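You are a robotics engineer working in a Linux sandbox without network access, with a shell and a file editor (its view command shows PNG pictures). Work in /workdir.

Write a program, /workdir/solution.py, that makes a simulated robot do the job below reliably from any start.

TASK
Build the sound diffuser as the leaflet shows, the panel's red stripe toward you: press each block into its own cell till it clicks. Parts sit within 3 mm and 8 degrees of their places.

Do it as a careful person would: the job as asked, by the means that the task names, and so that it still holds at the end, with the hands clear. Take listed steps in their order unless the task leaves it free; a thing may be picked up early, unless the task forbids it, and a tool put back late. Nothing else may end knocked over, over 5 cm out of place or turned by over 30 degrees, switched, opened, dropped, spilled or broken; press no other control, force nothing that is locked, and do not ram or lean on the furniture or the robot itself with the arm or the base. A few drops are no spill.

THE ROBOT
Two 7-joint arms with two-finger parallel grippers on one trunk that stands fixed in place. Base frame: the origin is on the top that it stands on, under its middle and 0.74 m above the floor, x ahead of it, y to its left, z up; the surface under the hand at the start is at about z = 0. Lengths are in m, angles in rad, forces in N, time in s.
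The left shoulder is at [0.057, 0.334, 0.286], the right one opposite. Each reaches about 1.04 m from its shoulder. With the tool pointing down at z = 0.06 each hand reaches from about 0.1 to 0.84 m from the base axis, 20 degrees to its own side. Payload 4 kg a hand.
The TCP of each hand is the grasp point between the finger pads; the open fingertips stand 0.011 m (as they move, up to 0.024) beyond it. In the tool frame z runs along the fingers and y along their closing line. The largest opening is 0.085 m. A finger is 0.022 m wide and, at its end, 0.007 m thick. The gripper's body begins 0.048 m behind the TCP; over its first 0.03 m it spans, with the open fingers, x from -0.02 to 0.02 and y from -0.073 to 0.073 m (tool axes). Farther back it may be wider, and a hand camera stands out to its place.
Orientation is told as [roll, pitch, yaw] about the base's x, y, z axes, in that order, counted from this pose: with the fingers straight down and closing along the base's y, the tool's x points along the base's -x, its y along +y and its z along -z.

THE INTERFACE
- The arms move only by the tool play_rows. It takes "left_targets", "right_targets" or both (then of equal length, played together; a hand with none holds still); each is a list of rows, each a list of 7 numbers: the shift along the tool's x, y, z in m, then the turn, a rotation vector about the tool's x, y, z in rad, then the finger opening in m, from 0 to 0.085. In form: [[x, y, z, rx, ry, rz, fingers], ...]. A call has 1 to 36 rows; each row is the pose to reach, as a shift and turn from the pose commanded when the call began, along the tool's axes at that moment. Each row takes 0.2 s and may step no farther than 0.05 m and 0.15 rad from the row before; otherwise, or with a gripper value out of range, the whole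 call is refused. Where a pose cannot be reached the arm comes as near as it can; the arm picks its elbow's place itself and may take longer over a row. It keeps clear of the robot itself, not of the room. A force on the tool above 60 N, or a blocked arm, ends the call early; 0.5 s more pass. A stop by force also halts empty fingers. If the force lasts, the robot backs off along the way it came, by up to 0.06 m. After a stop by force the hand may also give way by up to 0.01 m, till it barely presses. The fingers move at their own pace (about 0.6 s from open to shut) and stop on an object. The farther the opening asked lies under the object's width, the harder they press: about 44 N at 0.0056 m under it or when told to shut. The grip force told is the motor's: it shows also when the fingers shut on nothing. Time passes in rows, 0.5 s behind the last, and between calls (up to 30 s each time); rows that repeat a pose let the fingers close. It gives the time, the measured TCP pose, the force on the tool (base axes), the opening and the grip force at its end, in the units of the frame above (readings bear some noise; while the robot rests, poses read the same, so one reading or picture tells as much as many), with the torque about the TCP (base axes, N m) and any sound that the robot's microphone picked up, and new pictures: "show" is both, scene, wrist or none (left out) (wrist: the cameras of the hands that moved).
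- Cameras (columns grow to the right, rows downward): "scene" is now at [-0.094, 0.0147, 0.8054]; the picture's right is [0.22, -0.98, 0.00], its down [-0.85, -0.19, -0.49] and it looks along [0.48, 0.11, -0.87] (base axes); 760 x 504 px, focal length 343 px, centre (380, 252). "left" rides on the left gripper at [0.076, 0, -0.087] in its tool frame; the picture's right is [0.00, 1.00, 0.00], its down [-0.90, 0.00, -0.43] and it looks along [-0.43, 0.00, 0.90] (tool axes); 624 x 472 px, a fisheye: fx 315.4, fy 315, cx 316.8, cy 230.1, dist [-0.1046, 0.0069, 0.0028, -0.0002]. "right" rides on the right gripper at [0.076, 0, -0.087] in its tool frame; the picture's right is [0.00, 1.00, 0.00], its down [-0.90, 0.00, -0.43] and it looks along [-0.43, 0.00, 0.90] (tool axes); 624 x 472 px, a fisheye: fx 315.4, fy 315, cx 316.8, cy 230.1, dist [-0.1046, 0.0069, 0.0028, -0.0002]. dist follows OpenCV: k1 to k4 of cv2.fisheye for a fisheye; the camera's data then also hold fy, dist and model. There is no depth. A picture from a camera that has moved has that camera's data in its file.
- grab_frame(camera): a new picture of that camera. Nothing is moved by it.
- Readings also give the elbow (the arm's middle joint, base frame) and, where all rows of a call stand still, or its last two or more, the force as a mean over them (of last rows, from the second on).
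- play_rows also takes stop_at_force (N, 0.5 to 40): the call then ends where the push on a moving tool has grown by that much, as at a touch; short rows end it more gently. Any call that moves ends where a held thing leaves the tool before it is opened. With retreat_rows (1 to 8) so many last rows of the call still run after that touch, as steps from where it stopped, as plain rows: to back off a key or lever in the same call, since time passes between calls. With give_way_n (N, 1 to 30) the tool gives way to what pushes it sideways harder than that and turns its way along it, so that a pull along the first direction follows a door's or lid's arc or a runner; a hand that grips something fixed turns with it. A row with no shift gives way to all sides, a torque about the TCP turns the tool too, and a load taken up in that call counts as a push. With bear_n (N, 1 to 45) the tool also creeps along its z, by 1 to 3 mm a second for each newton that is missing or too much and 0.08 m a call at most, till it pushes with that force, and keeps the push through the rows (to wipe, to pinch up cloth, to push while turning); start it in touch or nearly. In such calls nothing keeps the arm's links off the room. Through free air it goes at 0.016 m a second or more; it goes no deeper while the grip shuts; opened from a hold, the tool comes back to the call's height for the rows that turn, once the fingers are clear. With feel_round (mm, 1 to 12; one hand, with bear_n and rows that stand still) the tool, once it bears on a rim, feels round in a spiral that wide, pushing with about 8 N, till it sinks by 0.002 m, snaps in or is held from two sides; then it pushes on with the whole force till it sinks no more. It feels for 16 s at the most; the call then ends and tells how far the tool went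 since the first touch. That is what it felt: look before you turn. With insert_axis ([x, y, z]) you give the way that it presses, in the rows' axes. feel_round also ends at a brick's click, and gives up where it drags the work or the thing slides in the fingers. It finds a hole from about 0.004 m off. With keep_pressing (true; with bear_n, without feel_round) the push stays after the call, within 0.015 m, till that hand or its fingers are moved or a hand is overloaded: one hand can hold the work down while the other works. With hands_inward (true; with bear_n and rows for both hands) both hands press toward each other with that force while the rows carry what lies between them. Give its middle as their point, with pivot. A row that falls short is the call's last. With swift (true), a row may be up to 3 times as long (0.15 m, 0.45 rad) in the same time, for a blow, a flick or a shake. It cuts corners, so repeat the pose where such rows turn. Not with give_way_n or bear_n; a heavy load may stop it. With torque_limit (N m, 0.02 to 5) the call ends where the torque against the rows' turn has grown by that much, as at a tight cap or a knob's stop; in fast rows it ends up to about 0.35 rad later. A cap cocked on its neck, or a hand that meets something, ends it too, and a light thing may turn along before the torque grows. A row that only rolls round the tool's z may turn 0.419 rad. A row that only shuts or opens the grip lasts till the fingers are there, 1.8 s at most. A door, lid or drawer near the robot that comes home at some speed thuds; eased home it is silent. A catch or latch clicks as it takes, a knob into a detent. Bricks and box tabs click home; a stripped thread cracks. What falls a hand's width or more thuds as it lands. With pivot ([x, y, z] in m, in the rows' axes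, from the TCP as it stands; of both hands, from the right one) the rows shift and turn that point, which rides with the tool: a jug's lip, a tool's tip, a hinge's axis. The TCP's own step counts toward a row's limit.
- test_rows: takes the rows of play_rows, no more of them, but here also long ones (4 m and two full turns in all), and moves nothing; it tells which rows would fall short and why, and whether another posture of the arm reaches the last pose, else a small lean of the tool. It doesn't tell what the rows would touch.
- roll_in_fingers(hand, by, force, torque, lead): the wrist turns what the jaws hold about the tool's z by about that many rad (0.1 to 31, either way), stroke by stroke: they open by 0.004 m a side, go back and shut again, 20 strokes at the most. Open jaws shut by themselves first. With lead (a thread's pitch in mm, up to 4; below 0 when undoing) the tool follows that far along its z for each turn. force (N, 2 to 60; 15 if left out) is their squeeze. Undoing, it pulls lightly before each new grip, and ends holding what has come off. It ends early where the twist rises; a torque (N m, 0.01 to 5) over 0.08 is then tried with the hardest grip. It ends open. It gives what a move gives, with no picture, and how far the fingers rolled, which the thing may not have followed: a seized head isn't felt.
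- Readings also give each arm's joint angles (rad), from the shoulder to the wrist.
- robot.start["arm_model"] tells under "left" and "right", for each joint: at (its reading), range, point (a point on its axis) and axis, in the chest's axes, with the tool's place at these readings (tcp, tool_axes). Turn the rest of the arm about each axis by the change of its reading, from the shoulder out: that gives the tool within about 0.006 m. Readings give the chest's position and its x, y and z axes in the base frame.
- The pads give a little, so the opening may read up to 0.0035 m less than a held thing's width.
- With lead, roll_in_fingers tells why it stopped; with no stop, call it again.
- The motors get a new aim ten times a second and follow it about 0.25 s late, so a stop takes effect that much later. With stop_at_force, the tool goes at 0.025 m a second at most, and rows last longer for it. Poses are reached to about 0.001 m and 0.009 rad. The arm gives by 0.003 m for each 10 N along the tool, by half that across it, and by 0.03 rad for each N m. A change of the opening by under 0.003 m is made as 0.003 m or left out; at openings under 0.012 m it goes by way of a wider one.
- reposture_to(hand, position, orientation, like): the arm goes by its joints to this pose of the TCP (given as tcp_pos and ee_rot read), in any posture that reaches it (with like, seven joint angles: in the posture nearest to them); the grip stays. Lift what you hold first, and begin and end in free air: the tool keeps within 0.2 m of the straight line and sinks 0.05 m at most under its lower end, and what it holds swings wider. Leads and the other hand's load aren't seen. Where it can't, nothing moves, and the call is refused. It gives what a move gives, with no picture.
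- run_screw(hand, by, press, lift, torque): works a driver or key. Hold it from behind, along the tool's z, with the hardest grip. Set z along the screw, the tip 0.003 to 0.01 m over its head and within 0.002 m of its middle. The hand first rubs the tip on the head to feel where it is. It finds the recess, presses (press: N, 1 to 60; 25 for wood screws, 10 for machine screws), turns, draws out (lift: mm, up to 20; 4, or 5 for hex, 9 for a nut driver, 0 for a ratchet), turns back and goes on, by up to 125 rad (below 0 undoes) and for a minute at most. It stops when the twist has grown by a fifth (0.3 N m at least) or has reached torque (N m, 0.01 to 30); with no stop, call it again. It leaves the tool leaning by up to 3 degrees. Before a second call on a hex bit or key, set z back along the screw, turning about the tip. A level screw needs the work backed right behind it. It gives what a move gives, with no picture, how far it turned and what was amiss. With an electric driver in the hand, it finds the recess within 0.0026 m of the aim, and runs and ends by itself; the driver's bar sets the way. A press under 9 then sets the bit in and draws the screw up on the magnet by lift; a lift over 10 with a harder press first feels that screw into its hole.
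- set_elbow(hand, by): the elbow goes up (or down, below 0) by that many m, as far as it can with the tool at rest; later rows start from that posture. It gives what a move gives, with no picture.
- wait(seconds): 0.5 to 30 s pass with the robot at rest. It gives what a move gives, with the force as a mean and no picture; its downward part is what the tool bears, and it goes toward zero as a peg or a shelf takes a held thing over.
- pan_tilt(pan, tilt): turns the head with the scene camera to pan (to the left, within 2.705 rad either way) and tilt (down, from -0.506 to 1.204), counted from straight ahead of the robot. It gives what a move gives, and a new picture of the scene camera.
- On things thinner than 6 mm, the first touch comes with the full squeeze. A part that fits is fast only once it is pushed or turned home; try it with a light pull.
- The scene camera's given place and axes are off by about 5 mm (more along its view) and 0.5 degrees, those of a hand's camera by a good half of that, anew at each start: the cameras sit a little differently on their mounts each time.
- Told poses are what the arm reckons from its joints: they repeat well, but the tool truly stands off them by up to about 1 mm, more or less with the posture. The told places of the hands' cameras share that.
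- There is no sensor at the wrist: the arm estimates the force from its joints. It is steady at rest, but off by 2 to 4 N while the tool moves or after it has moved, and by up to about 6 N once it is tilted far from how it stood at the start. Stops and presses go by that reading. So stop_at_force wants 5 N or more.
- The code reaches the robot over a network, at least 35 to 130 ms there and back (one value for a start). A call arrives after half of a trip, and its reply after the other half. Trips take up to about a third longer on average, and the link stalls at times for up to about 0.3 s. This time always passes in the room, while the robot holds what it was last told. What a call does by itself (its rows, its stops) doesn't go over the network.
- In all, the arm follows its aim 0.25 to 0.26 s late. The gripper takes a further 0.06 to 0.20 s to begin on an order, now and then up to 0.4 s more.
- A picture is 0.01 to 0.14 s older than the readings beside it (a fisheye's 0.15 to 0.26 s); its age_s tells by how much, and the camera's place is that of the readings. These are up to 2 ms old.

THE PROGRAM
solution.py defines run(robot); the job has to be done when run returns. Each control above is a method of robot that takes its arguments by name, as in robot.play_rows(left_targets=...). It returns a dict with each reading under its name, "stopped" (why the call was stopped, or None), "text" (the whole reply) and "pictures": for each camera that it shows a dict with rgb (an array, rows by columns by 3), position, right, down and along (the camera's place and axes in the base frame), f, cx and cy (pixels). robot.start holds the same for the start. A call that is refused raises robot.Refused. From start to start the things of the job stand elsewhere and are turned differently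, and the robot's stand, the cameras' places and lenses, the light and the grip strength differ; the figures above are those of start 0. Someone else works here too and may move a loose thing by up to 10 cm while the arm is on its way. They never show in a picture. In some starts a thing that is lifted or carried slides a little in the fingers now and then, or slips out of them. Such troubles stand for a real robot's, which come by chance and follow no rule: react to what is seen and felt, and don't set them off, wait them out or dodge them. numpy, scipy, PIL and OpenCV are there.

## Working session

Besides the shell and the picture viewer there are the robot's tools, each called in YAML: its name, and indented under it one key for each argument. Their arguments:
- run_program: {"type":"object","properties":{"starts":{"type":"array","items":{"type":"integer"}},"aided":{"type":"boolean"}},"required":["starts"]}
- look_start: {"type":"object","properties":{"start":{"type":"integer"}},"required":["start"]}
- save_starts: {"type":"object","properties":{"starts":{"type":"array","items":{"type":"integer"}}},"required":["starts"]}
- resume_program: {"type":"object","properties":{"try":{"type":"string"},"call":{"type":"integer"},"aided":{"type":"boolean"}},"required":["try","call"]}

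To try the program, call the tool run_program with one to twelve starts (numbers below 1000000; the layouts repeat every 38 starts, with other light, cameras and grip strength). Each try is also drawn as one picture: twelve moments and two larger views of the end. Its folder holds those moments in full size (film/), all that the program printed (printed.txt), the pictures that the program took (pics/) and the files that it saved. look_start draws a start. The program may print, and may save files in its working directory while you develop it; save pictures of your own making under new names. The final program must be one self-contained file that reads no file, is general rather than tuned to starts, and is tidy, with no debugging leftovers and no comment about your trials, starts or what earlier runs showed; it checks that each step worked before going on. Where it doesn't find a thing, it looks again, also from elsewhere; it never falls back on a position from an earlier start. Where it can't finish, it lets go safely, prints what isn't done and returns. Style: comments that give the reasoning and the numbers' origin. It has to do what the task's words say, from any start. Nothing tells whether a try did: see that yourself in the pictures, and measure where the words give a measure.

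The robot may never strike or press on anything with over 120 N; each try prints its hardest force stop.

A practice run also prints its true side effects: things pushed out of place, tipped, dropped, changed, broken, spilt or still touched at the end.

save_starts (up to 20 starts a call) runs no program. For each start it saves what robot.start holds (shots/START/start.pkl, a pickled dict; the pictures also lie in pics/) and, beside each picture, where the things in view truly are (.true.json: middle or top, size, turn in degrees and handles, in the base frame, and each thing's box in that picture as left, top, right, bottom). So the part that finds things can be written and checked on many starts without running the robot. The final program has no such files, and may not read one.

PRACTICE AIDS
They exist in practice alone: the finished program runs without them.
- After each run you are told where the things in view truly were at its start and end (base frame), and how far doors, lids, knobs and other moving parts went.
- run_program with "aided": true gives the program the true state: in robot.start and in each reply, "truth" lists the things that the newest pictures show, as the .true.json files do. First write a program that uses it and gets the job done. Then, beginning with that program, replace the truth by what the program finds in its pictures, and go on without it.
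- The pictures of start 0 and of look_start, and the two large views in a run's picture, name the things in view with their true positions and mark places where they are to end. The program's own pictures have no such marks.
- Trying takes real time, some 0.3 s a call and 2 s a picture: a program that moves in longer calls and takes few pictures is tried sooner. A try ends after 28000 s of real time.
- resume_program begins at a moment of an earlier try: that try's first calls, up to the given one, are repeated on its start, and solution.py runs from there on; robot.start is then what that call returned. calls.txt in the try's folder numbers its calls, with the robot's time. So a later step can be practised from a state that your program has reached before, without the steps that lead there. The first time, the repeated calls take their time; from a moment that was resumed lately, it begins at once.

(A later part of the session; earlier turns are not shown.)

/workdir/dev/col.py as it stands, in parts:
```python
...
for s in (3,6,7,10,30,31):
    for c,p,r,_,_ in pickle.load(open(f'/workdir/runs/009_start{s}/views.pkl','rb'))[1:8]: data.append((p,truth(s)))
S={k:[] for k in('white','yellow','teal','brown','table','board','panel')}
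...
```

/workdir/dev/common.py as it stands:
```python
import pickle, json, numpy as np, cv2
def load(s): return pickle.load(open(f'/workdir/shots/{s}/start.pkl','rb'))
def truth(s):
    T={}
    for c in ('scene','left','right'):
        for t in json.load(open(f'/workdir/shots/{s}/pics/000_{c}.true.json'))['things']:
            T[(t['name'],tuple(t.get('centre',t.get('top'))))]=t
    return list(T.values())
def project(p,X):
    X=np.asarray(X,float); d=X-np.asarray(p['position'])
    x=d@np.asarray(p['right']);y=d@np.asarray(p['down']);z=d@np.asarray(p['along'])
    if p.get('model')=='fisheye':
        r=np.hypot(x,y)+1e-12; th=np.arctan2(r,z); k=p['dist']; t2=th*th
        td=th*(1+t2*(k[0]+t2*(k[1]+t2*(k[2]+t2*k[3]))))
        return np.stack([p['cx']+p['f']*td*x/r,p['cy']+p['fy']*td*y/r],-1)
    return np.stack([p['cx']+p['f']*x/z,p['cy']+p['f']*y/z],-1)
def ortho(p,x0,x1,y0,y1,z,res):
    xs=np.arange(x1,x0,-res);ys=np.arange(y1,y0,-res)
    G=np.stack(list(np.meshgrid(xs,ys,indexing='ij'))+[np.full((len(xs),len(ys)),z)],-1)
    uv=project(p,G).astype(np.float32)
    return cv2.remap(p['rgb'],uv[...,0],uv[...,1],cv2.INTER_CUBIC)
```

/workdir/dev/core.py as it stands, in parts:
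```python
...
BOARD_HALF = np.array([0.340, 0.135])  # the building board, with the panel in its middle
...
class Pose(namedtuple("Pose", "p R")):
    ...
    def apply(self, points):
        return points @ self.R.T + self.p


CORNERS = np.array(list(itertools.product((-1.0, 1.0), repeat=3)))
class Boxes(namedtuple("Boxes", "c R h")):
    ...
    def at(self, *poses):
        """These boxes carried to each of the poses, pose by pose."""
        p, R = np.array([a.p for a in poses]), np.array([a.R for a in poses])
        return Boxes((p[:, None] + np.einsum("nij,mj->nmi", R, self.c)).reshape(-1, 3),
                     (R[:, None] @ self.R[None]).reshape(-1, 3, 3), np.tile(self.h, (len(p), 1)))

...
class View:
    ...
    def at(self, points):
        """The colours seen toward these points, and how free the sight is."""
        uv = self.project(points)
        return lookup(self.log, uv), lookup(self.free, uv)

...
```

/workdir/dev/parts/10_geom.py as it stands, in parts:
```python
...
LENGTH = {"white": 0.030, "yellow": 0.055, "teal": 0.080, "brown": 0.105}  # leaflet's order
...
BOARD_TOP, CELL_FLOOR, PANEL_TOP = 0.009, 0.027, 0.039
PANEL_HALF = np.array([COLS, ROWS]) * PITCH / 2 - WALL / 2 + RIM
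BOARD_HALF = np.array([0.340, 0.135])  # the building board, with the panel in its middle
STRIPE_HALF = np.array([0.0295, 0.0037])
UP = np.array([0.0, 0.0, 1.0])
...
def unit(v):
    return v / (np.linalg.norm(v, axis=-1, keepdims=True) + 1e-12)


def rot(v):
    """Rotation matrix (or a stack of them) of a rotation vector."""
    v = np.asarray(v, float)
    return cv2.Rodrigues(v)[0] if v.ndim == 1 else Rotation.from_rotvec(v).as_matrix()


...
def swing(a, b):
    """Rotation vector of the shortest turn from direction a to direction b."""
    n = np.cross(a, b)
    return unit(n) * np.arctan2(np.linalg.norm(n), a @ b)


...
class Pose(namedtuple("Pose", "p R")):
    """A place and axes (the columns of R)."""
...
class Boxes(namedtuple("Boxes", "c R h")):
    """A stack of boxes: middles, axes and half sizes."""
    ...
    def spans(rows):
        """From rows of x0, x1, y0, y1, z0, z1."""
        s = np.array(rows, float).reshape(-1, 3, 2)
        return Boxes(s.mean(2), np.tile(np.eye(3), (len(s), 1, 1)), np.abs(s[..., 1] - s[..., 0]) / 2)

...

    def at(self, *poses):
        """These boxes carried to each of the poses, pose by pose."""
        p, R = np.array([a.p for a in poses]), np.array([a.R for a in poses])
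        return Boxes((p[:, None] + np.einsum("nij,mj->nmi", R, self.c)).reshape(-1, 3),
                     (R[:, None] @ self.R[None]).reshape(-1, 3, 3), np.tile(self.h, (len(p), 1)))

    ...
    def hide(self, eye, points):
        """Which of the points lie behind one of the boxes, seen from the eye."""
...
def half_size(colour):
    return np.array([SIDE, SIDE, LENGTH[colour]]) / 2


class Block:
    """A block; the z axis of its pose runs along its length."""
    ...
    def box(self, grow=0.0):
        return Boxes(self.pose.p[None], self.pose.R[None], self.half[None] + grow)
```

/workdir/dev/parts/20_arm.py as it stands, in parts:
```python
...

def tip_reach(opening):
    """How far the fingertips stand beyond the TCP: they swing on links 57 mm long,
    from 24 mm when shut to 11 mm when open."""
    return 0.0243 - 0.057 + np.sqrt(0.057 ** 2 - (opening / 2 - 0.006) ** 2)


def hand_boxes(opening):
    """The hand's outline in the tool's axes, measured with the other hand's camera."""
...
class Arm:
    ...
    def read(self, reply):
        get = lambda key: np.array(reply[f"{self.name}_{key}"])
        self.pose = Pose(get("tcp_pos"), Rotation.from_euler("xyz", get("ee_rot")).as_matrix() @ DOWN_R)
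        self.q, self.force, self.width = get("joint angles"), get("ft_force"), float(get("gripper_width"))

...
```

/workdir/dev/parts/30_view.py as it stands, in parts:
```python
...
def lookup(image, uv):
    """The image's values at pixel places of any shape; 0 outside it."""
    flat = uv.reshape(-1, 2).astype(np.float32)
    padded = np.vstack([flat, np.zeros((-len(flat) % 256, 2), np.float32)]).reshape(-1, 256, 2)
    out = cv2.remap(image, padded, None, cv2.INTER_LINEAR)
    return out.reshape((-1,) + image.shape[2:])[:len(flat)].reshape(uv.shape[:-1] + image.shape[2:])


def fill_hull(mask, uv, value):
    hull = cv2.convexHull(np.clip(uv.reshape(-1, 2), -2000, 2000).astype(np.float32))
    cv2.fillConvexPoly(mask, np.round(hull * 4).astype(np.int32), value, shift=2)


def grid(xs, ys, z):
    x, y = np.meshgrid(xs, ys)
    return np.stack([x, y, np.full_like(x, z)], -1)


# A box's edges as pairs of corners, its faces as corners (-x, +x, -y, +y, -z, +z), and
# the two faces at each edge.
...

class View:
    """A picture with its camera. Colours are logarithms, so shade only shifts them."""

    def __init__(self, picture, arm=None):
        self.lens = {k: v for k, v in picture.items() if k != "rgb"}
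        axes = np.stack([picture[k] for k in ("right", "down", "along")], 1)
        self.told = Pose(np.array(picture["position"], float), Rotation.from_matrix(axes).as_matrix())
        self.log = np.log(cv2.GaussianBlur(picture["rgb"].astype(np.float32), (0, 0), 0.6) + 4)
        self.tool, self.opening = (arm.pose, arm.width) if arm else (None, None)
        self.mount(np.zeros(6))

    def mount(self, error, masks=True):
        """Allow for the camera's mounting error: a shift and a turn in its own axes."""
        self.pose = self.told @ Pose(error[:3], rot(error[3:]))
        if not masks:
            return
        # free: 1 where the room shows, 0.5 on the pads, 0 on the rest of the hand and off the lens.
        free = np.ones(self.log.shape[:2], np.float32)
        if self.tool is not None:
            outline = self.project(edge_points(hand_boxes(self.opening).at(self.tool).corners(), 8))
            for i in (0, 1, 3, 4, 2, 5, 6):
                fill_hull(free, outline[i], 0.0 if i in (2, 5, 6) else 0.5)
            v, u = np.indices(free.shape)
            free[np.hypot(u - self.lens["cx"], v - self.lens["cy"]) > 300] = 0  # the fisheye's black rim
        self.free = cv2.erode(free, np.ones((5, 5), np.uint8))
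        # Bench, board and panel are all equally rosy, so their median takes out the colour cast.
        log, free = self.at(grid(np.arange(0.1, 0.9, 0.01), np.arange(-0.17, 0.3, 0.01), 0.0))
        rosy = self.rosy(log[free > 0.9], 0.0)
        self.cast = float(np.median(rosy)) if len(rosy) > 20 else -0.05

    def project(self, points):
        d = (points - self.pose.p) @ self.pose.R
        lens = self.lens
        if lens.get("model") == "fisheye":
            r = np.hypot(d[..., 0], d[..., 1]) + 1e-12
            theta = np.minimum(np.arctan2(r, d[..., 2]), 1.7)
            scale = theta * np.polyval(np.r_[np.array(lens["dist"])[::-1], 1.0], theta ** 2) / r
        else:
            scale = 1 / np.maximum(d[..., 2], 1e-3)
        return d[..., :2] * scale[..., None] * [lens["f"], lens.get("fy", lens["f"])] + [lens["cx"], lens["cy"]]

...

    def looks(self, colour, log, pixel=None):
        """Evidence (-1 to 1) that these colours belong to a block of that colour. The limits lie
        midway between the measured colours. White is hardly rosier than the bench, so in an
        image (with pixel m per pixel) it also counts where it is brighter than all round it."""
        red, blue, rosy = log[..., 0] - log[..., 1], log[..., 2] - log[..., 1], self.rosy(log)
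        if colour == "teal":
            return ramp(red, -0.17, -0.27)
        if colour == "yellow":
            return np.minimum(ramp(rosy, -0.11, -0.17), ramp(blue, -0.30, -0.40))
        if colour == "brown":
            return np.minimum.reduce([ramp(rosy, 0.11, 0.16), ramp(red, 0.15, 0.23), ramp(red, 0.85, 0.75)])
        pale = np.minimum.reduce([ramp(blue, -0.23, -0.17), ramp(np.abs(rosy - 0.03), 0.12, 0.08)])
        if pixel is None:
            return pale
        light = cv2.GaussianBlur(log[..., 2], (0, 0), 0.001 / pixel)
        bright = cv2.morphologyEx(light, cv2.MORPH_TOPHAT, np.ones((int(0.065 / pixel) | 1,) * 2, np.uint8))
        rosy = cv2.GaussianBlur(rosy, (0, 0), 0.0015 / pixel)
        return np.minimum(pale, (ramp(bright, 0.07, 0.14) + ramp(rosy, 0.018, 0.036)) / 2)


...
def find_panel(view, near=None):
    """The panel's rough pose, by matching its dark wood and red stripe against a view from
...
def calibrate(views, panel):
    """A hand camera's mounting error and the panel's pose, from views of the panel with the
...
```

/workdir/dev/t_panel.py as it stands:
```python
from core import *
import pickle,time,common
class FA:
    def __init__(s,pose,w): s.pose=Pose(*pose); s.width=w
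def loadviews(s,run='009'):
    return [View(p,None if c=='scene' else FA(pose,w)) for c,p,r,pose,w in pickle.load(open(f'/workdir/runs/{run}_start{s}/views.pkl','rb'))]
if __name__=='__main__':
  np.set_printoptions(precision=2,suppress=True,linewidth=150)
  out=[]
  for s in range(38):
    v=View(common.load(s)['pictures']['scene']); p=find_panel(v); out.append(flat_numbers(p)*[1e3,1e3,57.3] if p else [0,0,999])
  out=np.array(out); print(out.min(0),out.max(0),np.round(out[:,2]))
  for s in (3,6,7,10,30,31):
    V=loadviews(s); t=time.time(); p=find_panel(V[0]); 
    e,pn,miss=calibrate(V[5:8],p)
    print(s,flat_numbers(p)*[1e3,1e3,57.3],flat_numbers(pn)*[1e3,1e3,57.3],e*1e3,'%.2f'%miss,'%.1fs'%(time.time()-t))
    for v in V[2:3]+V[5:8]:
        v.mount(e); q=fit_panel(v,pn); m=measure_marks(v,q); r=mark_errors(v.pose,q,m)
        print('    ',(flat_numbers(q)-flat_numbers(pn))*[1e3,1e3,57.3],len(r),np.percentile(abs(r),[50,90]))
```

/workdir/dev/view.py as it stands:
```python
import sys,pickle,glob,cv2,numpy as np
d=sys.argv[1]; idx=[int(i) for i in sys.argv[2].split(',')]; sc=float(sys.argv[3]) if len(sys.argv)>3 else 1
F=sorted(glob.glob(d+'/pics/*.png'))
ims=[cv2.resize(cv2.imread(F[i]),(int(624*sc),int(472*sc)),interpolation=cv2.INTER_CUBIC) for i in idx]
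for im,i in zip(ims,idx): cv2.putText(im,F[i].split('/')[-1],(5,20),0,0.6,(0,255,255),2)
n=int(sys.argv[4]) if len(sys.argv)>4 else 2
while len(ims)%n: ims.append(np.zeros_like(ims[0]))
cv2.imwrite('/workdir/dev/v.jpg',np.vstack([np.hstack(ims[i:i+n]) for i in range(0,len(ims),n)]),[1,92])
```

```bash
cd /workdir; cat dev/build.sh; ls runs/009_start3 runs/009_start3/pics; python3 dev/view.py runs/009_start3 0,1,2,3 1.2 2; python3 -c "
import pickle
d=pickle.load(open('runs/009_start3/views.pkl','rb'))
for t in d[0][2]['truth']: print(t)
print(d[0][2].keys())
"
```

```text
#!/bin/bash
cd /workdir; cat dev/parts/[0-9]*.py > dev/core.py
runs/009_start3:
calls.txt
film
film.png
pics
printed.txt
solution.py
views.pkl

runs/009_start3/pics:
000_left.json
000_left.png
000_right.json
000_right.png
000_scene.json
000_scene.png
002_scene.json
002_scene.png
003_scene.json
003_scene.png
005_left.json
005_left.png
007_left.json
007_left.png
010_left.json
010_left.png
012_left.json
012_left.png
014_left.json
014_left.png
017_left.json
017_left.png
019_left.json
019_left.png
021_right.json
021_right.png
024_right.json
024_right.png
026_right.json
026_right.png
029_right.json
029_right.png
{'name': 'white diffuser block', 'centre': [0.155, 0.059, 0.024], 'size': [0.038, 0.038, 0.03], 'yaw': 93.0, 'tilt': 0, 'foot_top_z': [0.009, 0.039]}
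{'name': 'white diffuser block', 'centre': [0.156, 0.005, 0.024], 'size': [0.038, 0.038, 0.03], 'yaw': -11.0, 'tilt': 0, 'foot_top_z': [0.009, 0.039]}
{'name': 'white diffuser block', 'centre': [0.261, 0.187, 0.015], 'size': [0.038, 0.038, 0.03], 'yaw': 9.0, 'tilt': 0, 'foot_top_z': [0.0, 0.03]}
{'name': 'white diffuser block', 'centre': [0.575, 0.002, 0.024], 'size': [0.038, 0.038, 0.03], 'yaw': -8.0, 'tilt': 0, 'foot_top_z': [0.009, 0.039]}
{'name': 'white diffuser block', 'centre': [0.593, 0.279, 0.015], 'size': [0.038, 0.038, 0.03], 'yaw': -22.0, 'tilt': 0, 'foot_top_z': [0.0, 0.03]}
{'name': 'yellow diffuser block', 'centre': [0.778, 0.164, 0.019], 'size': [0.038, 0.038, 0.055], 'yaw': -53.0, 'tilt': 90, 'foot_top_z': [0.0, 0.038]}
{'name': 'yellow diffuser block', 'centre': [0.186, 0.162, 0.024], 'size': [0.038, 0.038, 0.055], 'yaw': 139.0, 'tilt': 90, 'foot_top_z': [0.0, 0.047]}
{'name': 'yellow diffuser block', 'centre': [0.228, 0.048, 0.028], 'size': [0.038, 0.038, 0.055], 'yaw': 160.0, 'tilt': 90, 'foot_top_z': [0.009, 0.047]}
{'name': 'yellow diffuser block', 'centre': [0.672, 0.051, 0.028], 'size': [0.038, 0.038, 0.055], 'yaw': 5.0, 'tilt': 90, 'foot_top_z': [0.009, 0.047]}
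{'name': 'teal diffuser block', 'centre': [0.031, 0.136, 0.019], 'size': [0.038, 0.038, 0.08], 'yaw': -84.0, 'tilt': 90, 'foot_top_z': [0.0, 0.038]}
{'name': 'teal diffuser block', 'centre': [0.568, 0.155, 0.019], 'size': [0.038, 0.038, 0.08], 'yaw': -174.0, 'tilt': 90, 'foot_top_z': [0.0, 0.038]}
{'name': 'teal diffuser block', 'centre': [0.74, 0.045, 0.028], 'size': [0.038, 0.038, 0.08], 'yaw': -22.0, 'tilt': 90, 'foot_top_z': [0.009, 0.047]}
{'name': 'teal diffuser block', 'centre': [0.429, -0.149, 0.028], 'size': [0.038, 0.038, 0.08], 'yaw': -87.0, 'tilt': 90, 'foot_top_z': [0.009, 0.047]}
{'name': 'brown diffuser block', 'centre': [0.105, -0.1, 0.062], 'size': [0.038, 0.038, 0.105], 'yaw': -180.0, 'tilt': 0, 'foot_top_z': [0.009, 0.114]}
{'name': 'brown diffuser block', 'centre': [0.218, -0.052, 0.028], 'size': [0.038, 0.038, 0.105], 'yaw': -65.0, 'tilt': 90, 'foot_top_z': [0.009, 0.047]}
{'name': 'brown diffuser block', 'centre': [0.666, -0.1, 0.062], 'size': [0.038, 0.038, 0.105], 'yaw': -179.0, 'tilt': 0, 'foot_top_z': [0.009, 0.114]}
dict_keys(['stopped', 'text', 'taken', 'truth'])
```

View /workdir/dev/v.jpg

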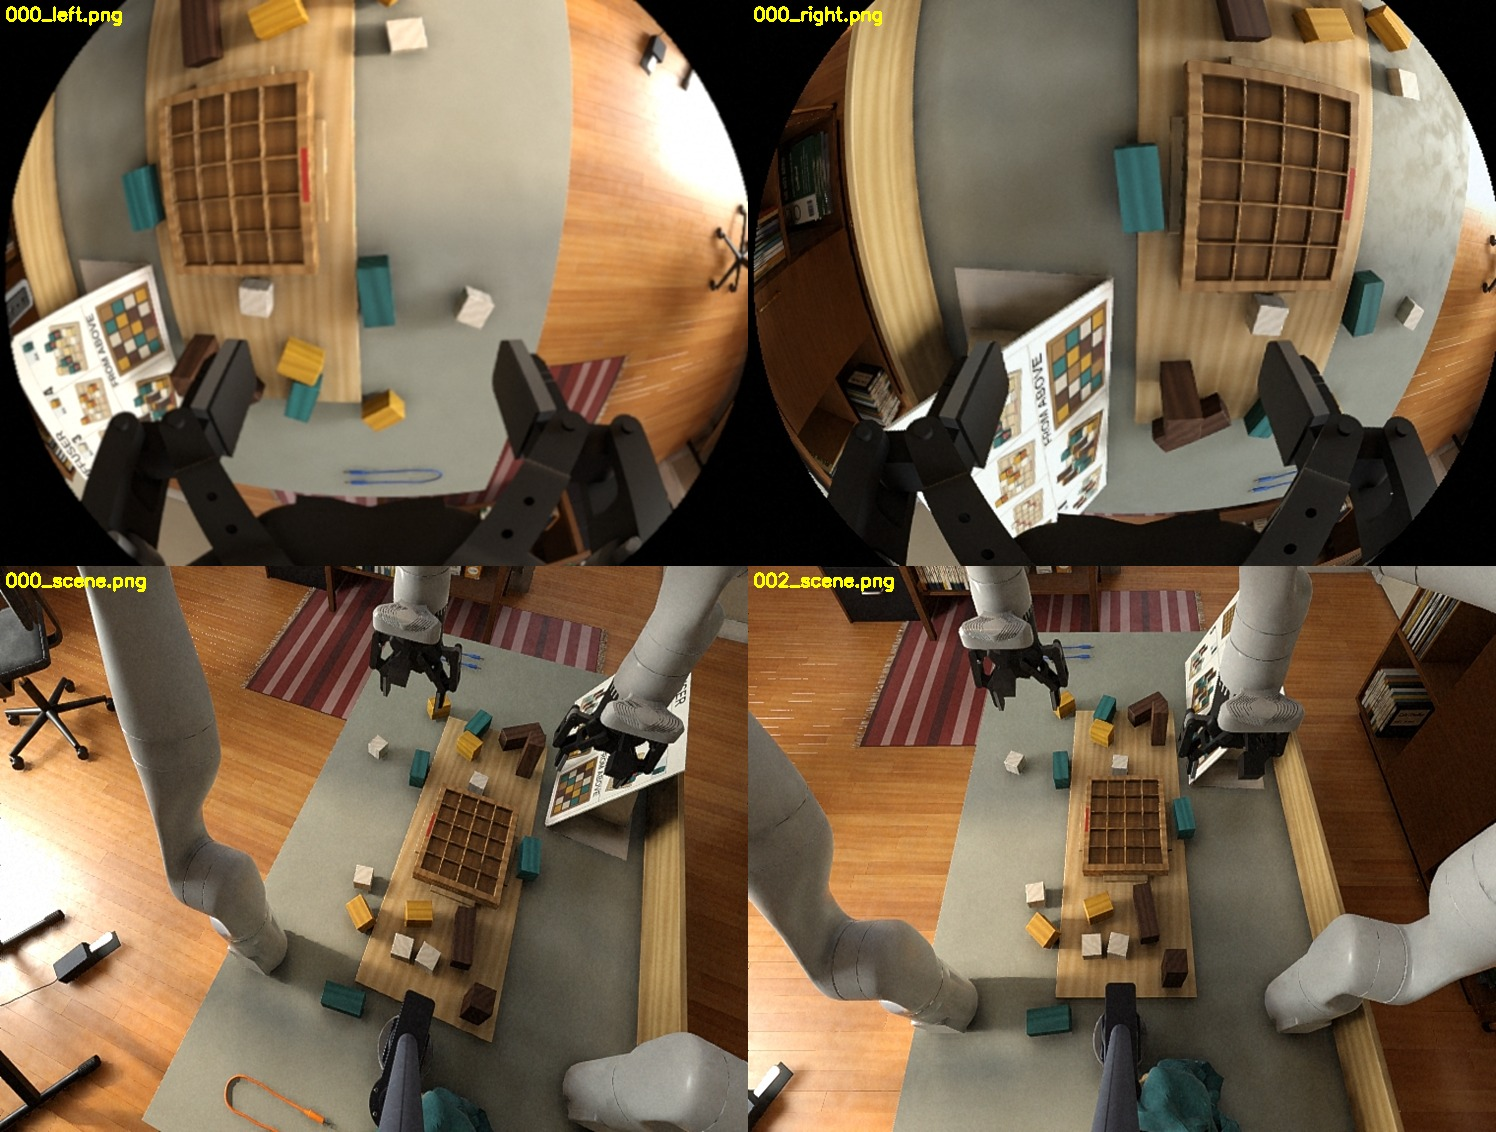

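View /workdir/start0/pics/000_scene.png

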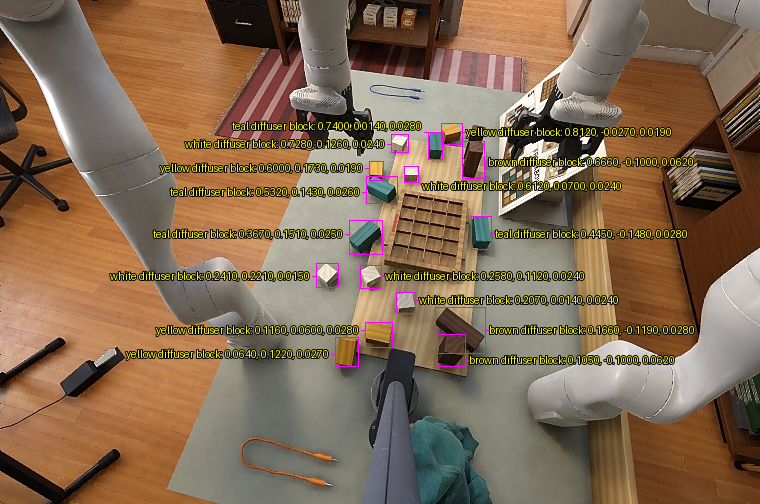

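```bash
cd /workdir/dev; ./build.sh; cat > t_look.py <<'E'
from t_panel import *
import sys
rows=[]
for s in (3,10,31):
    V=loadviews(s); p=find_panel(V[0]); e,pn,miss=calibrate(V[5:8],p)
    row=[]
    v=V[2]; v.mount(e)
    G=grid(np.arange(0.0,0.9,0.0012),np.arange(0.32,-0.25,-0.0012),0.009)
    log,free=v.at(G)
    im=np.clip(np.exp(log)-4,0,255).astype(np.uint8)[...,::-1].copy()
    c=pn.apply(CORNERS[[0,2,6,4]]*np.r_[BOARD_HALF,0]); uv=np.c_[c[:,0]/0.0012,(0.32-c[:,1])/0.0012]
    for q in uv: cv2.drawMarker(im,tuple(np.round(q).astype(int).tolist()),(255,0,255),cv2.MARKER_CROSS,9,1)
    ev=np.zeros_like(im)
    for col,bgr in (('white',(255,255,255)),('yellow',(0,220,255)),('teal',(200,200,0)),('brown',(0,0,220))):
        l=np.clip(v.looks(col,log,0.0012),0,1)[...,None]
        ev=np.maximum(ev,(l*np.array(bgr)).astype(np.uint8))
    ev[free<0.9]=ev[free<0.9]//3+np.array([60,0,0],np.uint8)
    rows.append(np.hstack([im,ev]))
cv2.imwrite('v.jpg',np.vstack(rows),[1,90])
E
python3 t_look.py
```

```text
(no output)
```

View /workdir/dev/v.jpg

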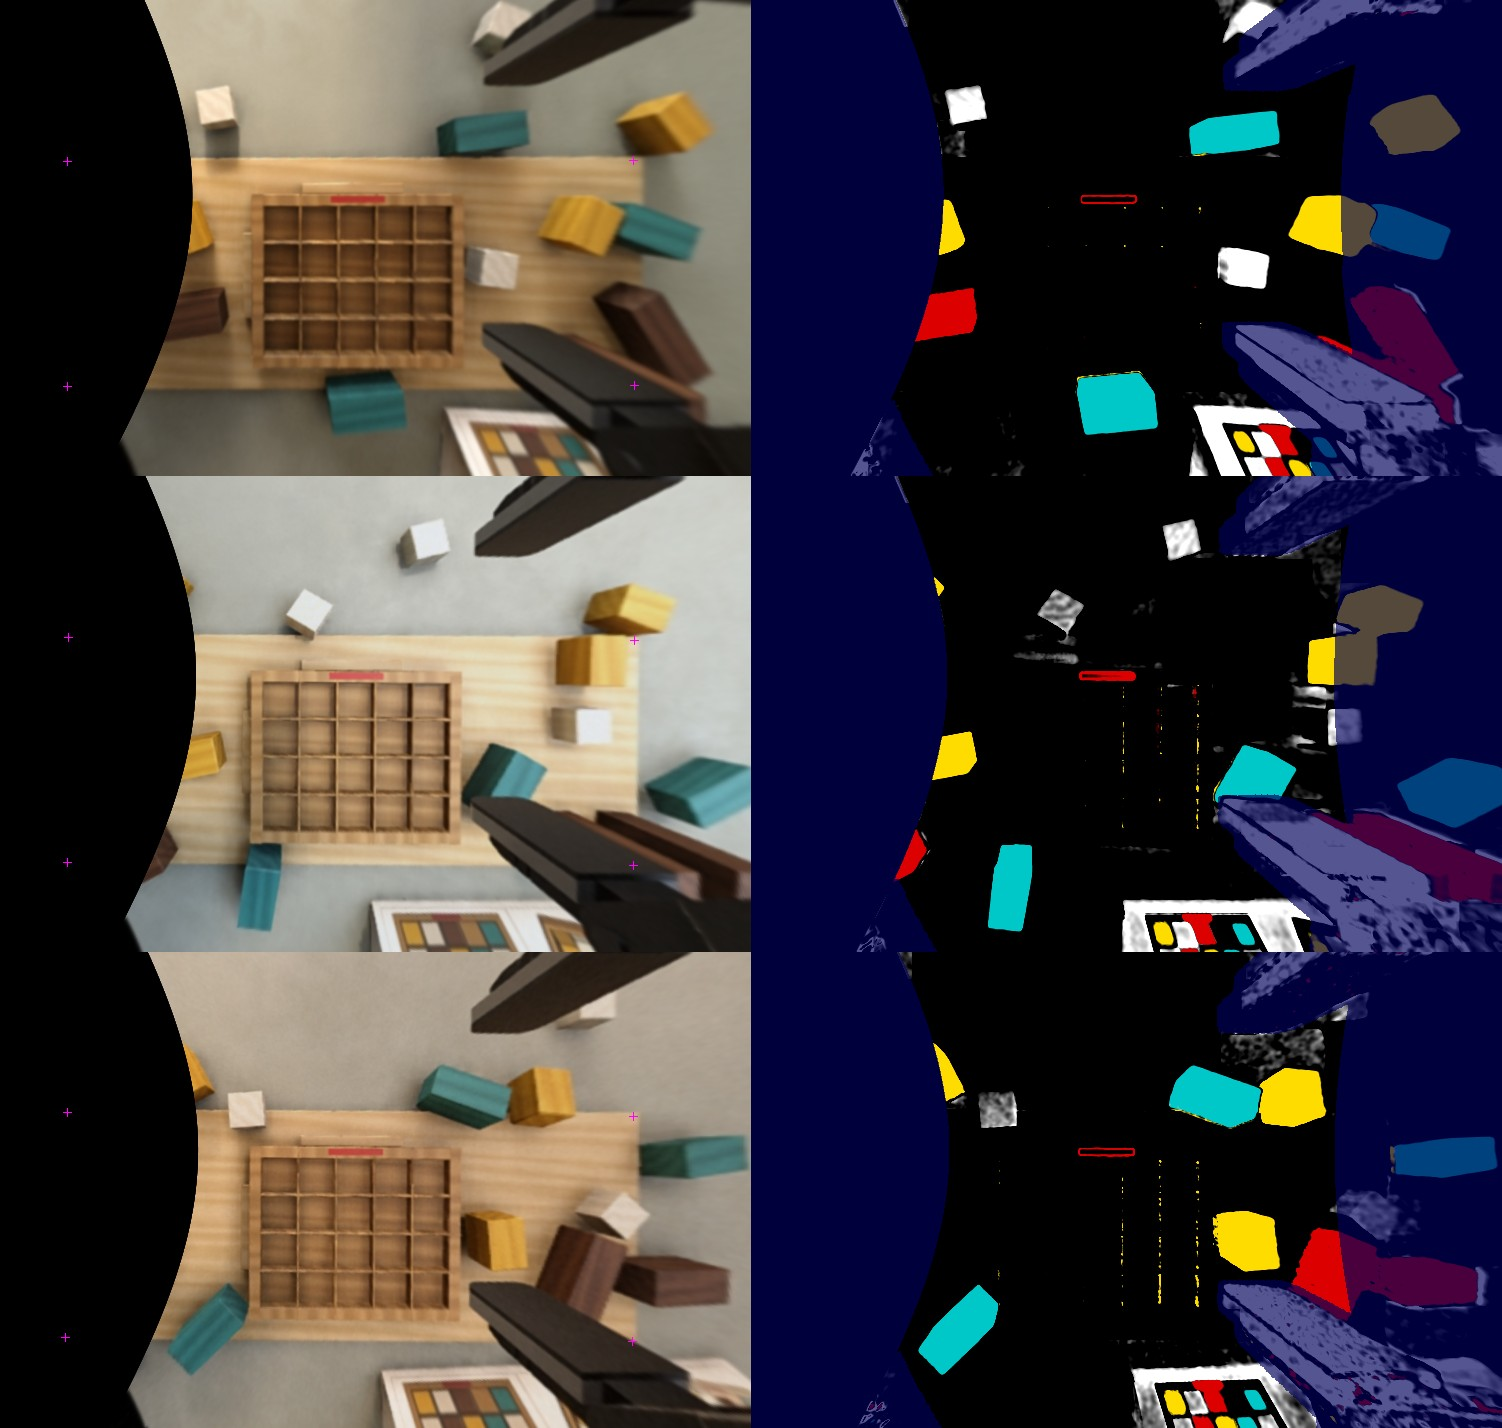

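```bash
cd /workdir/dev; python3 - <<'E'
import re
p='parts/30_view.py'; s=open(p).read()
a=s.index("# A box's edges as pairs"); b=s.index("class View:")
s=s[:a]+s[b:]
old=s[s.index("        self.tool, self.opening = "):s.index("    def project(self, points):")]
new='''        self.mount(np.zeros(6))
        # free: 1 where the room shows, 0.5 on the pads, 0 on the rest of the hand and off the lens.
        self.free = np.ones(self.log.shape[:2], np.float32)
        if arm is not None:
            lens, (rows, cols) = self.lens, self.free.shape
            pixels = grid(np.arange(1.0, cols, 3), np.arange(1.0, rows, 3), 0.0)[..., :2]
            bent = (pixels - [lens["cx"], lens["cy"]]) / [lens["f"], lens["fy"]]
            rays = cv2.fisheye.undistortPoints(bent, np.eye(3), np.array(lens["dist"], float)).reshape(-1, 2)
            rays = self.told.apply(np.c_[rays, np.ones(len(rays))])
            hand = hand_boxes(arm.width).at(arm.pose)
            pads, rest = (hand.pick(part).hide(self.told.p, rays).reshape(bent.shape[:2]) for part in (PADS, PALM))
            rest |= np.linalg.norm(bent, axis=-1) > 0.95  # the fisheye's black rim
            self.free = cv2.erode(cv2.resize(np.float32((1 - 0.5 * pads) * ~rest), (cols, rows)), np.ones((5, 5)))
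        # Bench, board and panel are all equally rosy, so their median takes out the colour cast.
        log, free = self.at(grid(np.arange(0.1, 0.9, 0.01), np.arange(-0.17, 0.3, 0.01), 0.0))
        rosy = self.rosy(log[free > 0.9], 0.0)
        self.cast = float(np.median(rosy)) if len(rosy) > 20 else -0.05

    def mount(self, error):
        """Allow for the camera's mounting error: a shift and a turn in its own axes."""
        self.pose = self.told @ Pose(error[:3], rot(error[3:]))

'''
s=s.replace(old,new); open(p,'w').write(s)
p='parts/20_arm.py'; s=open(p).read()
s=s.replace('''

def tip_reach''','''PADS, PALM = [0, 1, 3, 4], [2, 5, 6]  # which of the hand's boxes its own camera sees


def tip_reach''',1); open(p,'w').write(s)
p='parts/10_geom.py'; s=open(p).read()
s=s.replace('''    def at(self, *poses):''','''    def pick(self, which):
        return Boxes(*(f[which] for f in self))

    def at(self, *poses):''',1).replace("[0.340, 0.135]","[0.345, 0.138]"); open(p,'w').write(s)
E
cat > parts/40_blocks.py <<'E'
# ---------------------------------------------------------------- seeing blocks
# A box's edges as pairs of corners and its faces' normals. AROUND[face, edge] is +-1 for the
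# four edges of a face, signed so that they run the same way round it.
EDGES = np.array([(a, b) for a in range(8) for b in range(a) if np.abs(CORNERS[a] - CORNERS[b]).sum() == 2])
NORMALS = np.vstack([np.eye(3), -np.eye(3)])
AROUND = (np.sign(NORMALS @ np.cross(CORNERS[EDGES[:, 1]], CORNERS[EDGES[:, 0]]).T)
          * (NORMALS @ CORNERS[EDGES].mean(1).T == 1))
LYING = rot([0.0, np.pi / 2, 0.0])


def edge_points(corners, n):
    """n points along each edge, for corners of shape (..., 8, dimensions)."""
    k = ((np.arange(n, dtype=np.float32) + 0.5) / n)[:, None]
    return corners[..., EDGES[:, 0], None, :] * (1 - k) + corners[..., EDGES[:, 1], None, :] * k


def search(score, start, spread, rounds=12, size=120):
    """The numbers with the highest score and that score, by the cross-entropy method: sample,
    keep the best eighth, and sample again in their shape."""
    random = np.random.default_rng(0)
    best = mean = np.array(start, float)
    shape = np.diag(np.square(spread))
    for _ in range(rounds):
        x = mean + random.standard_normal((size, len(mean))) @ np.linalg.cholesky(shape).T
        x[0], x[1] = best, mean
        scores = score(x)
        elite = x[np.argsort(-scores)[:size // 8]]
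        steps = elite - (mean + elite.mean(0)) / 2
        best, mean, shape = elite[0], elite.mean(0), 0.25 * shape + 0.75 * steps.T @ steps / len(elite)
    return best, float(scores.max())


class Patch:
    """The surroundings of a block in one view, straightened to a pinhole picture, for scoring
    poses. cover: boxes that hide the block or explain its colour otherwise."""

    def __init__(self, view, colour, centre, cover, held=False):
        distance, self.f = np.linalg.norm(centre - view.pose.p), view.lens["f"]
        self.eye = Pose(view.pose.p, rot(swing(view.pose.R[:, 2], unit(centre - view.pose.p))) @ view.pose.R)
        self.colour, self.pixel = colour, distance / self.f
        self.n = int((0.045 + LENGTH[colour] / 2) / self.pixel)
        steps = np.arange(-self.n, self.n + 1) * self.pixel
        log, free = view.at(self.eye.apply(grid(steps, steps, distance)))
        self.free = np.float32(free > (0.4 if held else 0.9))
        for corners in cover.corners():
            if ((corners - self.eye.p) @ self.eye.R[:, 2]).min() > 0.01:
                fill_hull(self.free, self.project(corners), 0.0)
        self.evidence = view.looks(colour, log, self.pixel, self.free) * self.free
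        # A white block's sides are often as dull as the bench, so they only count in favour.
        sides = np.maximum(self.evidence, -0.1) if colour == "white" else self.evidence
        sums = np.cumsum(np.dstack([self.evidence, sides]), axis=1)
        # Edges as doubled-angle vectors, scaled so that every clear one peaks near 1.
        light = np.exp(log)
        gx, gy = (cv2.Sobel(light, -1, *order, scale=1 / 8) for order in ((1, 0), (0, 1)))
        peak = cv2.dilate((gx ** 2 + gy ** 2).sum(2), np.ones((5, 5)))
        grain = (0.015 * cv2.blur(light, (7, 7))) ** 2  # wood grain changes by 1.5 % a pixel
        scale = cv2.erode(self.free, np.ones((3, 3))) / (peak + grain.sum(2))
        self.maps = np.dstack([sums - sums[:, self.n, None], (gx ** 2 - gy ** 2).sum(2) * scale,
                               (2 * gx * gy).sum(2) * scale]).astype(np.float32)

    def project(self, points):
        d = (points - self.eye.p) @ self.eye.R
        return np.float32(d[..., :2] / np.maximum(d[..., 2:], 0.01) * self.f + self.n)

    def score(self, p, R):
        """For a stack of poses: the block's colour inside the outline (summed along the outline,
        by Green's theorem) plus the picture's edges along the block's visible edges."""
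        half = half_size(self.colour)
        uv = self.project(p[:, None] + (CORNERS * half) @ R.transpose(0, 2, 1))
        du, dv = np.moveaxis(uv[:, EDGES[:, 1]] - uv[:, EDGES[:, 0]], -1, 0)
        top, side, cosine, sine = np.moveaxis(lookup(self.maps, edge_points(uv, 10)).mean(2), -1, 0)
        area = (uv[:, EDGES, 0].mean(2) * dv) @ AROUND.T
        inside = np.where(R[:, 2] @ NORMALS.T > 0.7, (top * dv) @ AROUND.T, (side * dv) @ AROUND.T)
        length = np.hypot(du, dv) + 1e-6
        # An edge shows if one of its faces does; faces under 3 pixels wide merge with their neighbour.
        shows = np.clip((area[:, :, None] * np.abs(AROUND)).max(1) / length / 3, 0, 1)
        edges = shows * (cosine * (dv ** 2 - du ** 2) - sine * 2 * du * dv) / length
        size = np.sqrt(4 * half[0] * max(half)) / self.pixel
        return (inside * (area > 0)).sum(1) / size ** 2 + edges.sum(1) / (4 * size)

    def support(self, block):
        """How much of the block's outline is in sight (0 to 1), and the mean evidence there.
        Of a white block only the upper face counts."""
        corners, mask = block.box().corners()[0], np.zeros_like(self.free)
        if self.colour == "white":
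            corners = corners[np.argsort(corners[:, 2])[4:]]
        fill_hull(mask, self.project(corners), 1.0)
        seen = (mask * self.free).sum()
        return seen / (mask.sum() + 1), (mask * self.evidence).sum() / (seen + 1)


def settle(patches, ground, starts, spread, rounds=12):
    """The best resting pose for a block, searched from each of the start poses, and its score.
    ground: the boxes it may rest on. Each pose tried is lowered till it touches, and height
    costs 0.02 a mm, so a block is taken as leaning only where it must or clearly does."""
    half, pixel, corner = half_size(patches[0].colour), 0.001, starts[0].p[:2] - 0.13
    heights = np.zeros((260, 260), np.float32)
    for corners in sorted(ground.corners(), key=lambda c: c[:, 2].max()):
        fill_hull(heights, (corners[:, :2] - corner) / pixel, float(np.sort(corners[:, 2])[4]))
    outline = np.float32(edge_points(CORNERS * half, 9).reshape(-1, 3).tolist() + (CORNERS * half).tolist())

    def poses(x, start):
        R = rot(x[:, 2:]) @ start.R
        points = outline @ np.float32(R).transpose(0, 2, 1)
        xy = start.p[:2] + x[:, :2]
        z = (lookup(heights, (points[..., :2] + (xy - corner)[:, None]) / pixel) - points[..., 2]).max(1)
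        return np.c_[xy, z], R

    def score(x, start):
        p, R = poses(x, start)
        upright = np.abs(R[:, 2]).argmax(1) == 2
        return np.mean([patch.score(p, R) for patch in patches], 0) - 20 * (p[:, 2] - half[2 * upright])

    found = []
    for start in starts:
        x, value = search(lambda x: score(x, start), np.zeros(5), spread, rounds)
        found.append((value, Pose(*(f[0] for f in poses(x[None], start)))))
    return max(found, key=lambda f: f[0])[::-1]


E
python3 - <<'E'
p='/workdir/dev/parts/30_view.py'; s=open(p).read()
s=s.replace("def looks(self, colour, log, pixel=None):","def looks(self, colour, log, pixel=None, free=1.0):")
s=s.replace('''        light = cv2.GaussianBlur(log[..., 2], (0, 0), 0.001 / pixel)
        bright = cv2.morphologyEx(light, cv2.MORPH_TOPHAT, np.ones((int(0.065 / pixel) | 1,) * 2, np.uint8))
''','''        light = cv2.GaussianBlur(log[..., 2], (0, 0), 0.001 / pixel)
        window = np.ones((int(0.065 / pixel) | 1,) * 2, np.uint8)  # wider than a white block looks
        lowest = cv2.erode(np.where(cv2.erode(np.float32(free), np.ones((5, 5))) > 0.9, light, 9), window)
        bright = light - cv2.dilate(np.where(lowest < 9, lowest, 0), window)
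''').replace("pixel=None, free=1.0","pixel=None, free=None")
open(p,'w').write(s)
E
./build.sh; cat > t_fit.py <<'E'
from t_panel import *
import sys
np.set_printoptions(precision=1,suppress=True,linewidth=150)
def base(pn): return Boxes.spans([[-BOARD_HALF[0],BOARD_HALF[0],-BOARD_HALF[1],BOARD_HALF[1],0,BOARD_TOP],[-PANEL_HALF[0],PANEL_HALF[0],-PANEL_HALF[1],PANEL_HALF[1],0,PANEL_TOP]]).at(pn)
tiles=[]
for s in map(int,sys.argv[1:]):
    V=loadviews(s); p=find_panel(V[0]); e,pn,miss=calibrate(V[5:8],p)
    for v in V[1:8]: v.mount(e)
    T=pickle.load(open(f'/workdir/runs/009_start{s}/views.pkl','rb'))[0][2]['truth']
    for t in T:
        col=t['name'].split()[0]
        if col not in LENGTH: continue
        c=np.array(t['centre']); vs=[v for v in V[1:5] if v.at(c+CORNERS*0.025)[1].min()>0.9]
        if not vs: continue
        v=min(vs,key=lambda v:np.linalg.norm(v.pose.p-c)); t0=time.time()
        c0=c+np.random.randn(3)*[.006,.006,0]
        P=Patch(v,col,c0,Boxes.spans([]))
        starts=[Pose(c0,rot(UP*y)@R) for R,ys in ((np.eye(3),(0,0.8)),(LYING,(0,1.05,2.1))) for y in ys]
        pose,sc=settle([P],base(pn),starts,[.008,.008,.03,.03,.4],7)
        pose,sc=settle([P],base(pn),[pose],[.002,.002,.1,.1,.06],14)
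        b=Block(col,pose); tilt=np.degrees(np.arccos(np.abs(pose.R[2]).max()))
        print(s,col[:3],c*1e3,(pose.p-c)*1e3,'top %.1f'%((b.box().corners()[0,:,2].max()-t['foot_top_z'][1])*1e3),'tilt %.0f'%tilt,'up' if abs(pose.R[2,2])>.7 else 'ly',t['tilt'],'sc %.2f'%sc,'%.2f %.2f'%P.support(b),'%.2fs'%(time.time()-t0))
E
python3 t_fit.py 3 10 31
```

```text
3 whi [155.  59.  24.] [1.1 2.4 0.3] top 0.5 tilt 1 up 0 sc 1.73 1.00 0.89 0.05s
3 whi [156.   5.  24.] [0.8 2.9 0.7] top 1.3 tilt 2 up 0 sc 1.69 1.00 0.85 0.05s
3 whi [261. 187.  15.] [1.2 0.6 0.6] top 1.3 tilt 1 up 0 sc 1.92 1.00 0.92 0.05s
3 whi [575.   2.  24.] [1.5 2.1 0.6] top 1.3 tilt 2 up 0 sc 2.09 1.00 0.90 0.05s
3 whi [593. 279.  15.] [0.4 0.5 1.1] top 2.3 tilt 4 up 0 sc 1.74 1.00 0.97 0.05s
3 yel [778. 164.  19.] [1.7 0.5 0. ] top 0.0 tilt 0 ly 90 sc 2.24 1.00 0.76 0.06s
3 yel [186. 162.  24.] [ 0.6  1.8 -0.8] top -0.6 tilt 15 ly 90 sc 2.18 1.00 0.79 0.05s
3 yel [228.  48.  28.] [-0.1  2.7  0.9] top 1.9 tilt 2 ly 90 sc 2.00 1.00 0.89 0.05s
3 yel [672.  51.  28.] [0.9 2.2 1.5] top 2.9 tilt 3 ly 90 sc 2.11 1.00 0.97 0.05s
3 tea [ 31. 136.  19.] [2.1 0.2 0.1] top 0.3 tilt 0 ly 90 sc 2.23 1.00 0.84 0.05s
3 tea [568. 155.  19.] [1.5 1.1 0.1] top 0.3 tilt 0 ly 90 sc 2.12 1.00 0.83 0.06s
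3 tea [740.  45.  28.] [1.6 1.  0. ] top 0.1 tilt 0 ly 90 sc 1.64 1.00 0.74 0.06s
3 tea [ 429. -149.   28.] [ 1.1  2.7 -0. ] top 0.3 tilt 1 ly 90 sc 2.18 1.00 0.82 0.05s
3 bro [ 105. -100.   62.] [2.4 4.3 0.1] top 1.3 tilt 2 up 0 sc 1.46 1.00 0.77 0.06s
3 bro [218. -52.  28.] [0.8 3.3 0. ] top 0.0 tilt 0 ly 90 sc 2.08 1.00 0.79 0.06s
3 bro [ 666. -100.   62.] [ 1.9  2.2 -0.3] top 0.3 tilt 0 up 0 sc 1.85 1.00 0.77 0.06s
10 whi [132.  72.  24.] [ 1.5 -0.   0. ] top 0.1 tilt 0 up 0 sc 1.37 1.00 0.62 0.05s
10 whi [368. 151.  20.] [2.7 4.  0.5] top 0.9 tilt 5 ly 12 sc 1.13 1.00 0.51 0.06s
10 whi [157. 252.  15.] [ 3.1 -2.6  1. ] top 2.1 tilt 2 up 0 sc 1.72 1.00 0.84 0.06s
10 whi [505. 236.  15.] [ 2.7 -1.4  1. ] top 1.9 tilt 2 up 0 sc 1.40 1.00 0.50 0.06s
10 whi [682.  26.  24.] [-0.2  0.4  0. ] top 0.0 tilt 0 up 0 sc 1.32 1.00 0.69 0.06s
10 yel [688.  98.  28.] [3.2 0.3 0.2] top 0.4 tilt 0 ly 90 sc 2.07 1.00 0.88 0.06s
10 yel [240. -11.  28.] [ 0.  -0.   0.1] top 0.3 tilt 0 ly 90 sc 2.19 1.00 0.87 0.06s
10 yel [196. 178.  19.] [ 0.4 -0.7  1.3] top 2.6 tilt 4 ly 90 sc 1.99 1.00 0.77 0.06s
10 yel [741. 157.  19.] [3.1 0.1 0.2] top 0.5 tilt 1 ly 90 sc 2.38 1.00 0.79 0.05s
10 tea [133. -20.  28.] [1.3 0.3 0.1] top 0.2 tilt 0 ly 90 sc 1.80 1.00 0.81 0.06s
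10 tea [587. -43.  28.] [1.  1.6 0. ] top 0.0 tilt 0 ly 90 sc 2.12 1.00 0.76 0.06s
10 tea [831. -52.  19.] [0.7 0.6 0. ] top 0.0 tilt 0 ly 90 sc 2.55 1.00 0.91 0.06s
10 tea [ 314. -160.   26.] [-1.6  1.9  1.3] top -1.1 tilt 8 ly 101 sc 1.45 1.00 0.78 0.06s
10 bro [  53. -145.   26.] [1.3 3.1 0.8] top 1.7 tilt 8 ly 83 sc 1.96 1.00 0.74 0.06s
10 bro [ 157. -139.   28.] [-0.6  1.2  0. ] top 0.1 tilt 0 ly 90 sc 2.22 1.00 0.78 0.06s
10 bro [ 666. -100.   62.] [-0.6  2.1  0.2] top 1.3 tilt 2 up 0 sc 1.80 1.00 0.80 0.06s
31 whi [106.  13.  24.] [-0.4  1.7  0.2] top 0.4 tilt 1 up 0 sc 1.59 1.00 0.74 0.05s
31 whi [ 56. 209.  15.] [1.3 0.1 0.5] top 0.9 tilt 1 up 0 sc 1.59 1.00 0.80 0.05s
31 whi [299. 126.  24.] [0.8 0.1 0.1] top 1.5 tilt 4 up 0 sc 1.14 1.00 0.41 0.05s
31 whi [695. 252.  15.] [ 2.1 -0.2  0.3] top 0.6 tilt 1 up 0 sc 0.91 1.00 0.02 0.05s
31 whi [717.  12.  24.] [0.4 1.5 1. ] top 2.0 tilt 2 up 0 sc 1.50 1.00 0.72 0.06s
31 yel [633. 143.  25.] [-0.5  0.1 -0.3] top -1.7 tilt 12 ly 104 sc 2.23 1.00 0.84 0.06s
31 yel [225. 168.  19.] [-1.3 -1.5  1.4] top 2.7 tilt 3 ly 90 sc 2.08 1.00 0.77 0.05s
31 yel [173.  90.  28.] [-1.7 -0.2  0.8] top 1.6 tilt 2 ly 90 sc 1.66 1.00 0.93 0.06s
31 yel [581. -18.  28.] [-1.1  2.2  0.1] top 0.2 tilt 0 ly 90 sc 1.91 1.00 0.90 0.05s
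31 tea [150. 158.  24.] [ 0.3 -2.4  4.1] top -1.6 tilt 1 ly 82 sc 1.56 1.00 0.75 0.06s
31 tea [810.  78.  24.] [ 1.4  0.  -1.5] top -2.1 tilt 5 ly 97 sc 1.70 1.00 0.82 0.06s
31 tea [543. 143.  26.] [ 1.   0.4 -1. ] top -1.0 tilt 12 ly 85 sc 2.13 1.00 0.81 0.06s
31 tea [ 258. -120.   28.] [-0.2  4.2  0. ] top 0.1 tilt 0 ly 90 sc 1.89 1.00 0.84 0.05s
31 bro [ 115. -156.   27.] [-2.2  4.2  0.8] top 0.7 tilt 10 ly 83 sc 1.97 1.00 0.77 0.06s
31 bro [157. -57.  28.] [-1.7  2.   0. ] top 0.0 tilt 0 ly 90 sc 1.96 1.00 0.76 0.06s
31 bro [674. -61.  28.] [-1.6  3.1  0.1] top 0.1 tilt 0 ly 90 sc 2.25 1.00 0.75 0.06s
```

```bash
cd /workdir/dev; python3 - <<'E'
from common import *
n=0
for s in range(38):
    for t in truth(s):
        if 'block' not in t['name'] and n<12: print(s,t); n+=1
E
cat > t_scale.py <<'E'
from t_panel import *
np.set_printoptions(precision=1,suppress=True,linewidth=150)
def base(pn): return Boxes.spans([[-BOARD_HALF[0],BOARD_HALF[0],-BOARD_HALF[1],BOARD_HALF[1],0,BOARD_TOP],[-PANEL_HALF[0],PANEL_HALF[0],-PANEL_HALF[1],PANEL_HALF[1],0,PANEL_TOP]]).at(pn)
for s in (3,6,7,10,30,31):
    V=loadviews(s); p=find_panel(V[0]); e,pn,miss=calibrate(V[5:8],p)
    for v in V[1:8]: v.mount(e)
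    T=pickle.load(open(f'/workdir/runs/009_start{s}/views.pkl','rb'))[0][2]['truth']
    obs=[]
    for t in T:
        col=t['name'].split()[0]
        if col not in LENGTH or t['tilt'] not in (0,90) or t['foot_top_z'][1]-t['foot_top_z'][0]>0.0385: continue
        c=np.array(t['centre'])
        for v in V[1:8]:
            if v.at(c+CORNERS*0.035)[1].min()<0.9 or np.linalg.norm(v.pose.p-c)>0.45: continue
            P=Patch(v,col,c,Boxes.spans([]))
            starts=[Pose(c,rot(UP*y)@R) for R,ys in ((np.eye(3),(0,0.8)),) for y in ys] if t['tilt']==0 else [Pose(c,rot(UP*y)@LYING) for y in (0,1.05,2.1)]
            pose,sc=settle([P],base(pn),starts,[.004,.004,.001,.001,.4],14)
            if abs(pose.p[2]-c[2])<0.001 and sc>1.2: obs.append((v,v.project(pose.p),c))
    def res(x,free):
        out=[]
        for v,uv,c in obs:
            v.mount(x[:6]); q=v.project(c); q=(q-[v.lens['cx'],v.lens['cy']])*(1+x[6]*free)+[v.lens['cx'],v.lens['cy']]
            out+=list(q-uv)
        return np.r_[out,x[:3]/0.01*0.3,x[3:6]/0.02*.3,x[6]]
    print(s,len(obs),'panel cal',e*1e3)
    for fr in (0,1):
        f=least_squares(res,np.zeros(7),args=(fr,),loss='cauchy',f_scale=0.7,x_scale=0.01); print('   ',f.x*1e3,'%.2f px'%np.median(abs(f.fun)))
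E
python3 t_scale.py
```

```text
3 22 panel cal [ 1.9 -2.9  0.3 -3.6  3.9  0.9]
    [ 0.8 -4.5 -2.3 -6.3  2.8  0.3  0. ] 0.26 px
    [ 0.7 -4.5 -2.  -6.3  2.9  0.3 -0.9] 0.25 px
6 21 panel cal [ 1.2 -2.1  2.   0.4 -2.   0.4]
    [ 0.5 -3.4 -0.4  1.2 -0.6  3.3  0. ] 0.28 px
    [ 0.7 -3.4 -1.7  1.2 -1.1  3.2  3. ] 0.27 px
7 19 panel cal [-0.3  0.5  2.6  6.4 -1.   2.8]
    [ 0.1 -0.2  0.5  4.2 -1.  -4.2  0. ] 0.33 px
    [-0.  -0.2  0.9  4.2 -0.7 -4.1 -0.9] 0.33 px
10 16 panel cal [-0.3  1.2  6.6  1.9  1.1  0.2]
    [-0.7  0.9  3.4  2.8  4.1 -4.1  0. ] 0.13 px
    [-0.7  0.9  2.7  2.7  4.2 -4.1  1.8] 0.11 px
30 20 panel cal [ 4.2 -0.1  7.8 -0.2  0.6  3.2]
    [2.5 0.3 4.8 3.3 7.1 1.  0. ] 0.20 px
    [2.2 0.3 3.2 3.1 7.9 1.2 4.1] 0.20 px
31 11 panel cal [ 1.8  2.3 12.5  2.6  2.6  2.6]
    [ 1.7  2.4  8.9 -1.8  2.8 -3.3  0. ] 0.15 px
    [ 1.7  2.5  8.3 -1.6  2.7 -3.3  1.9] 0.16 px
```

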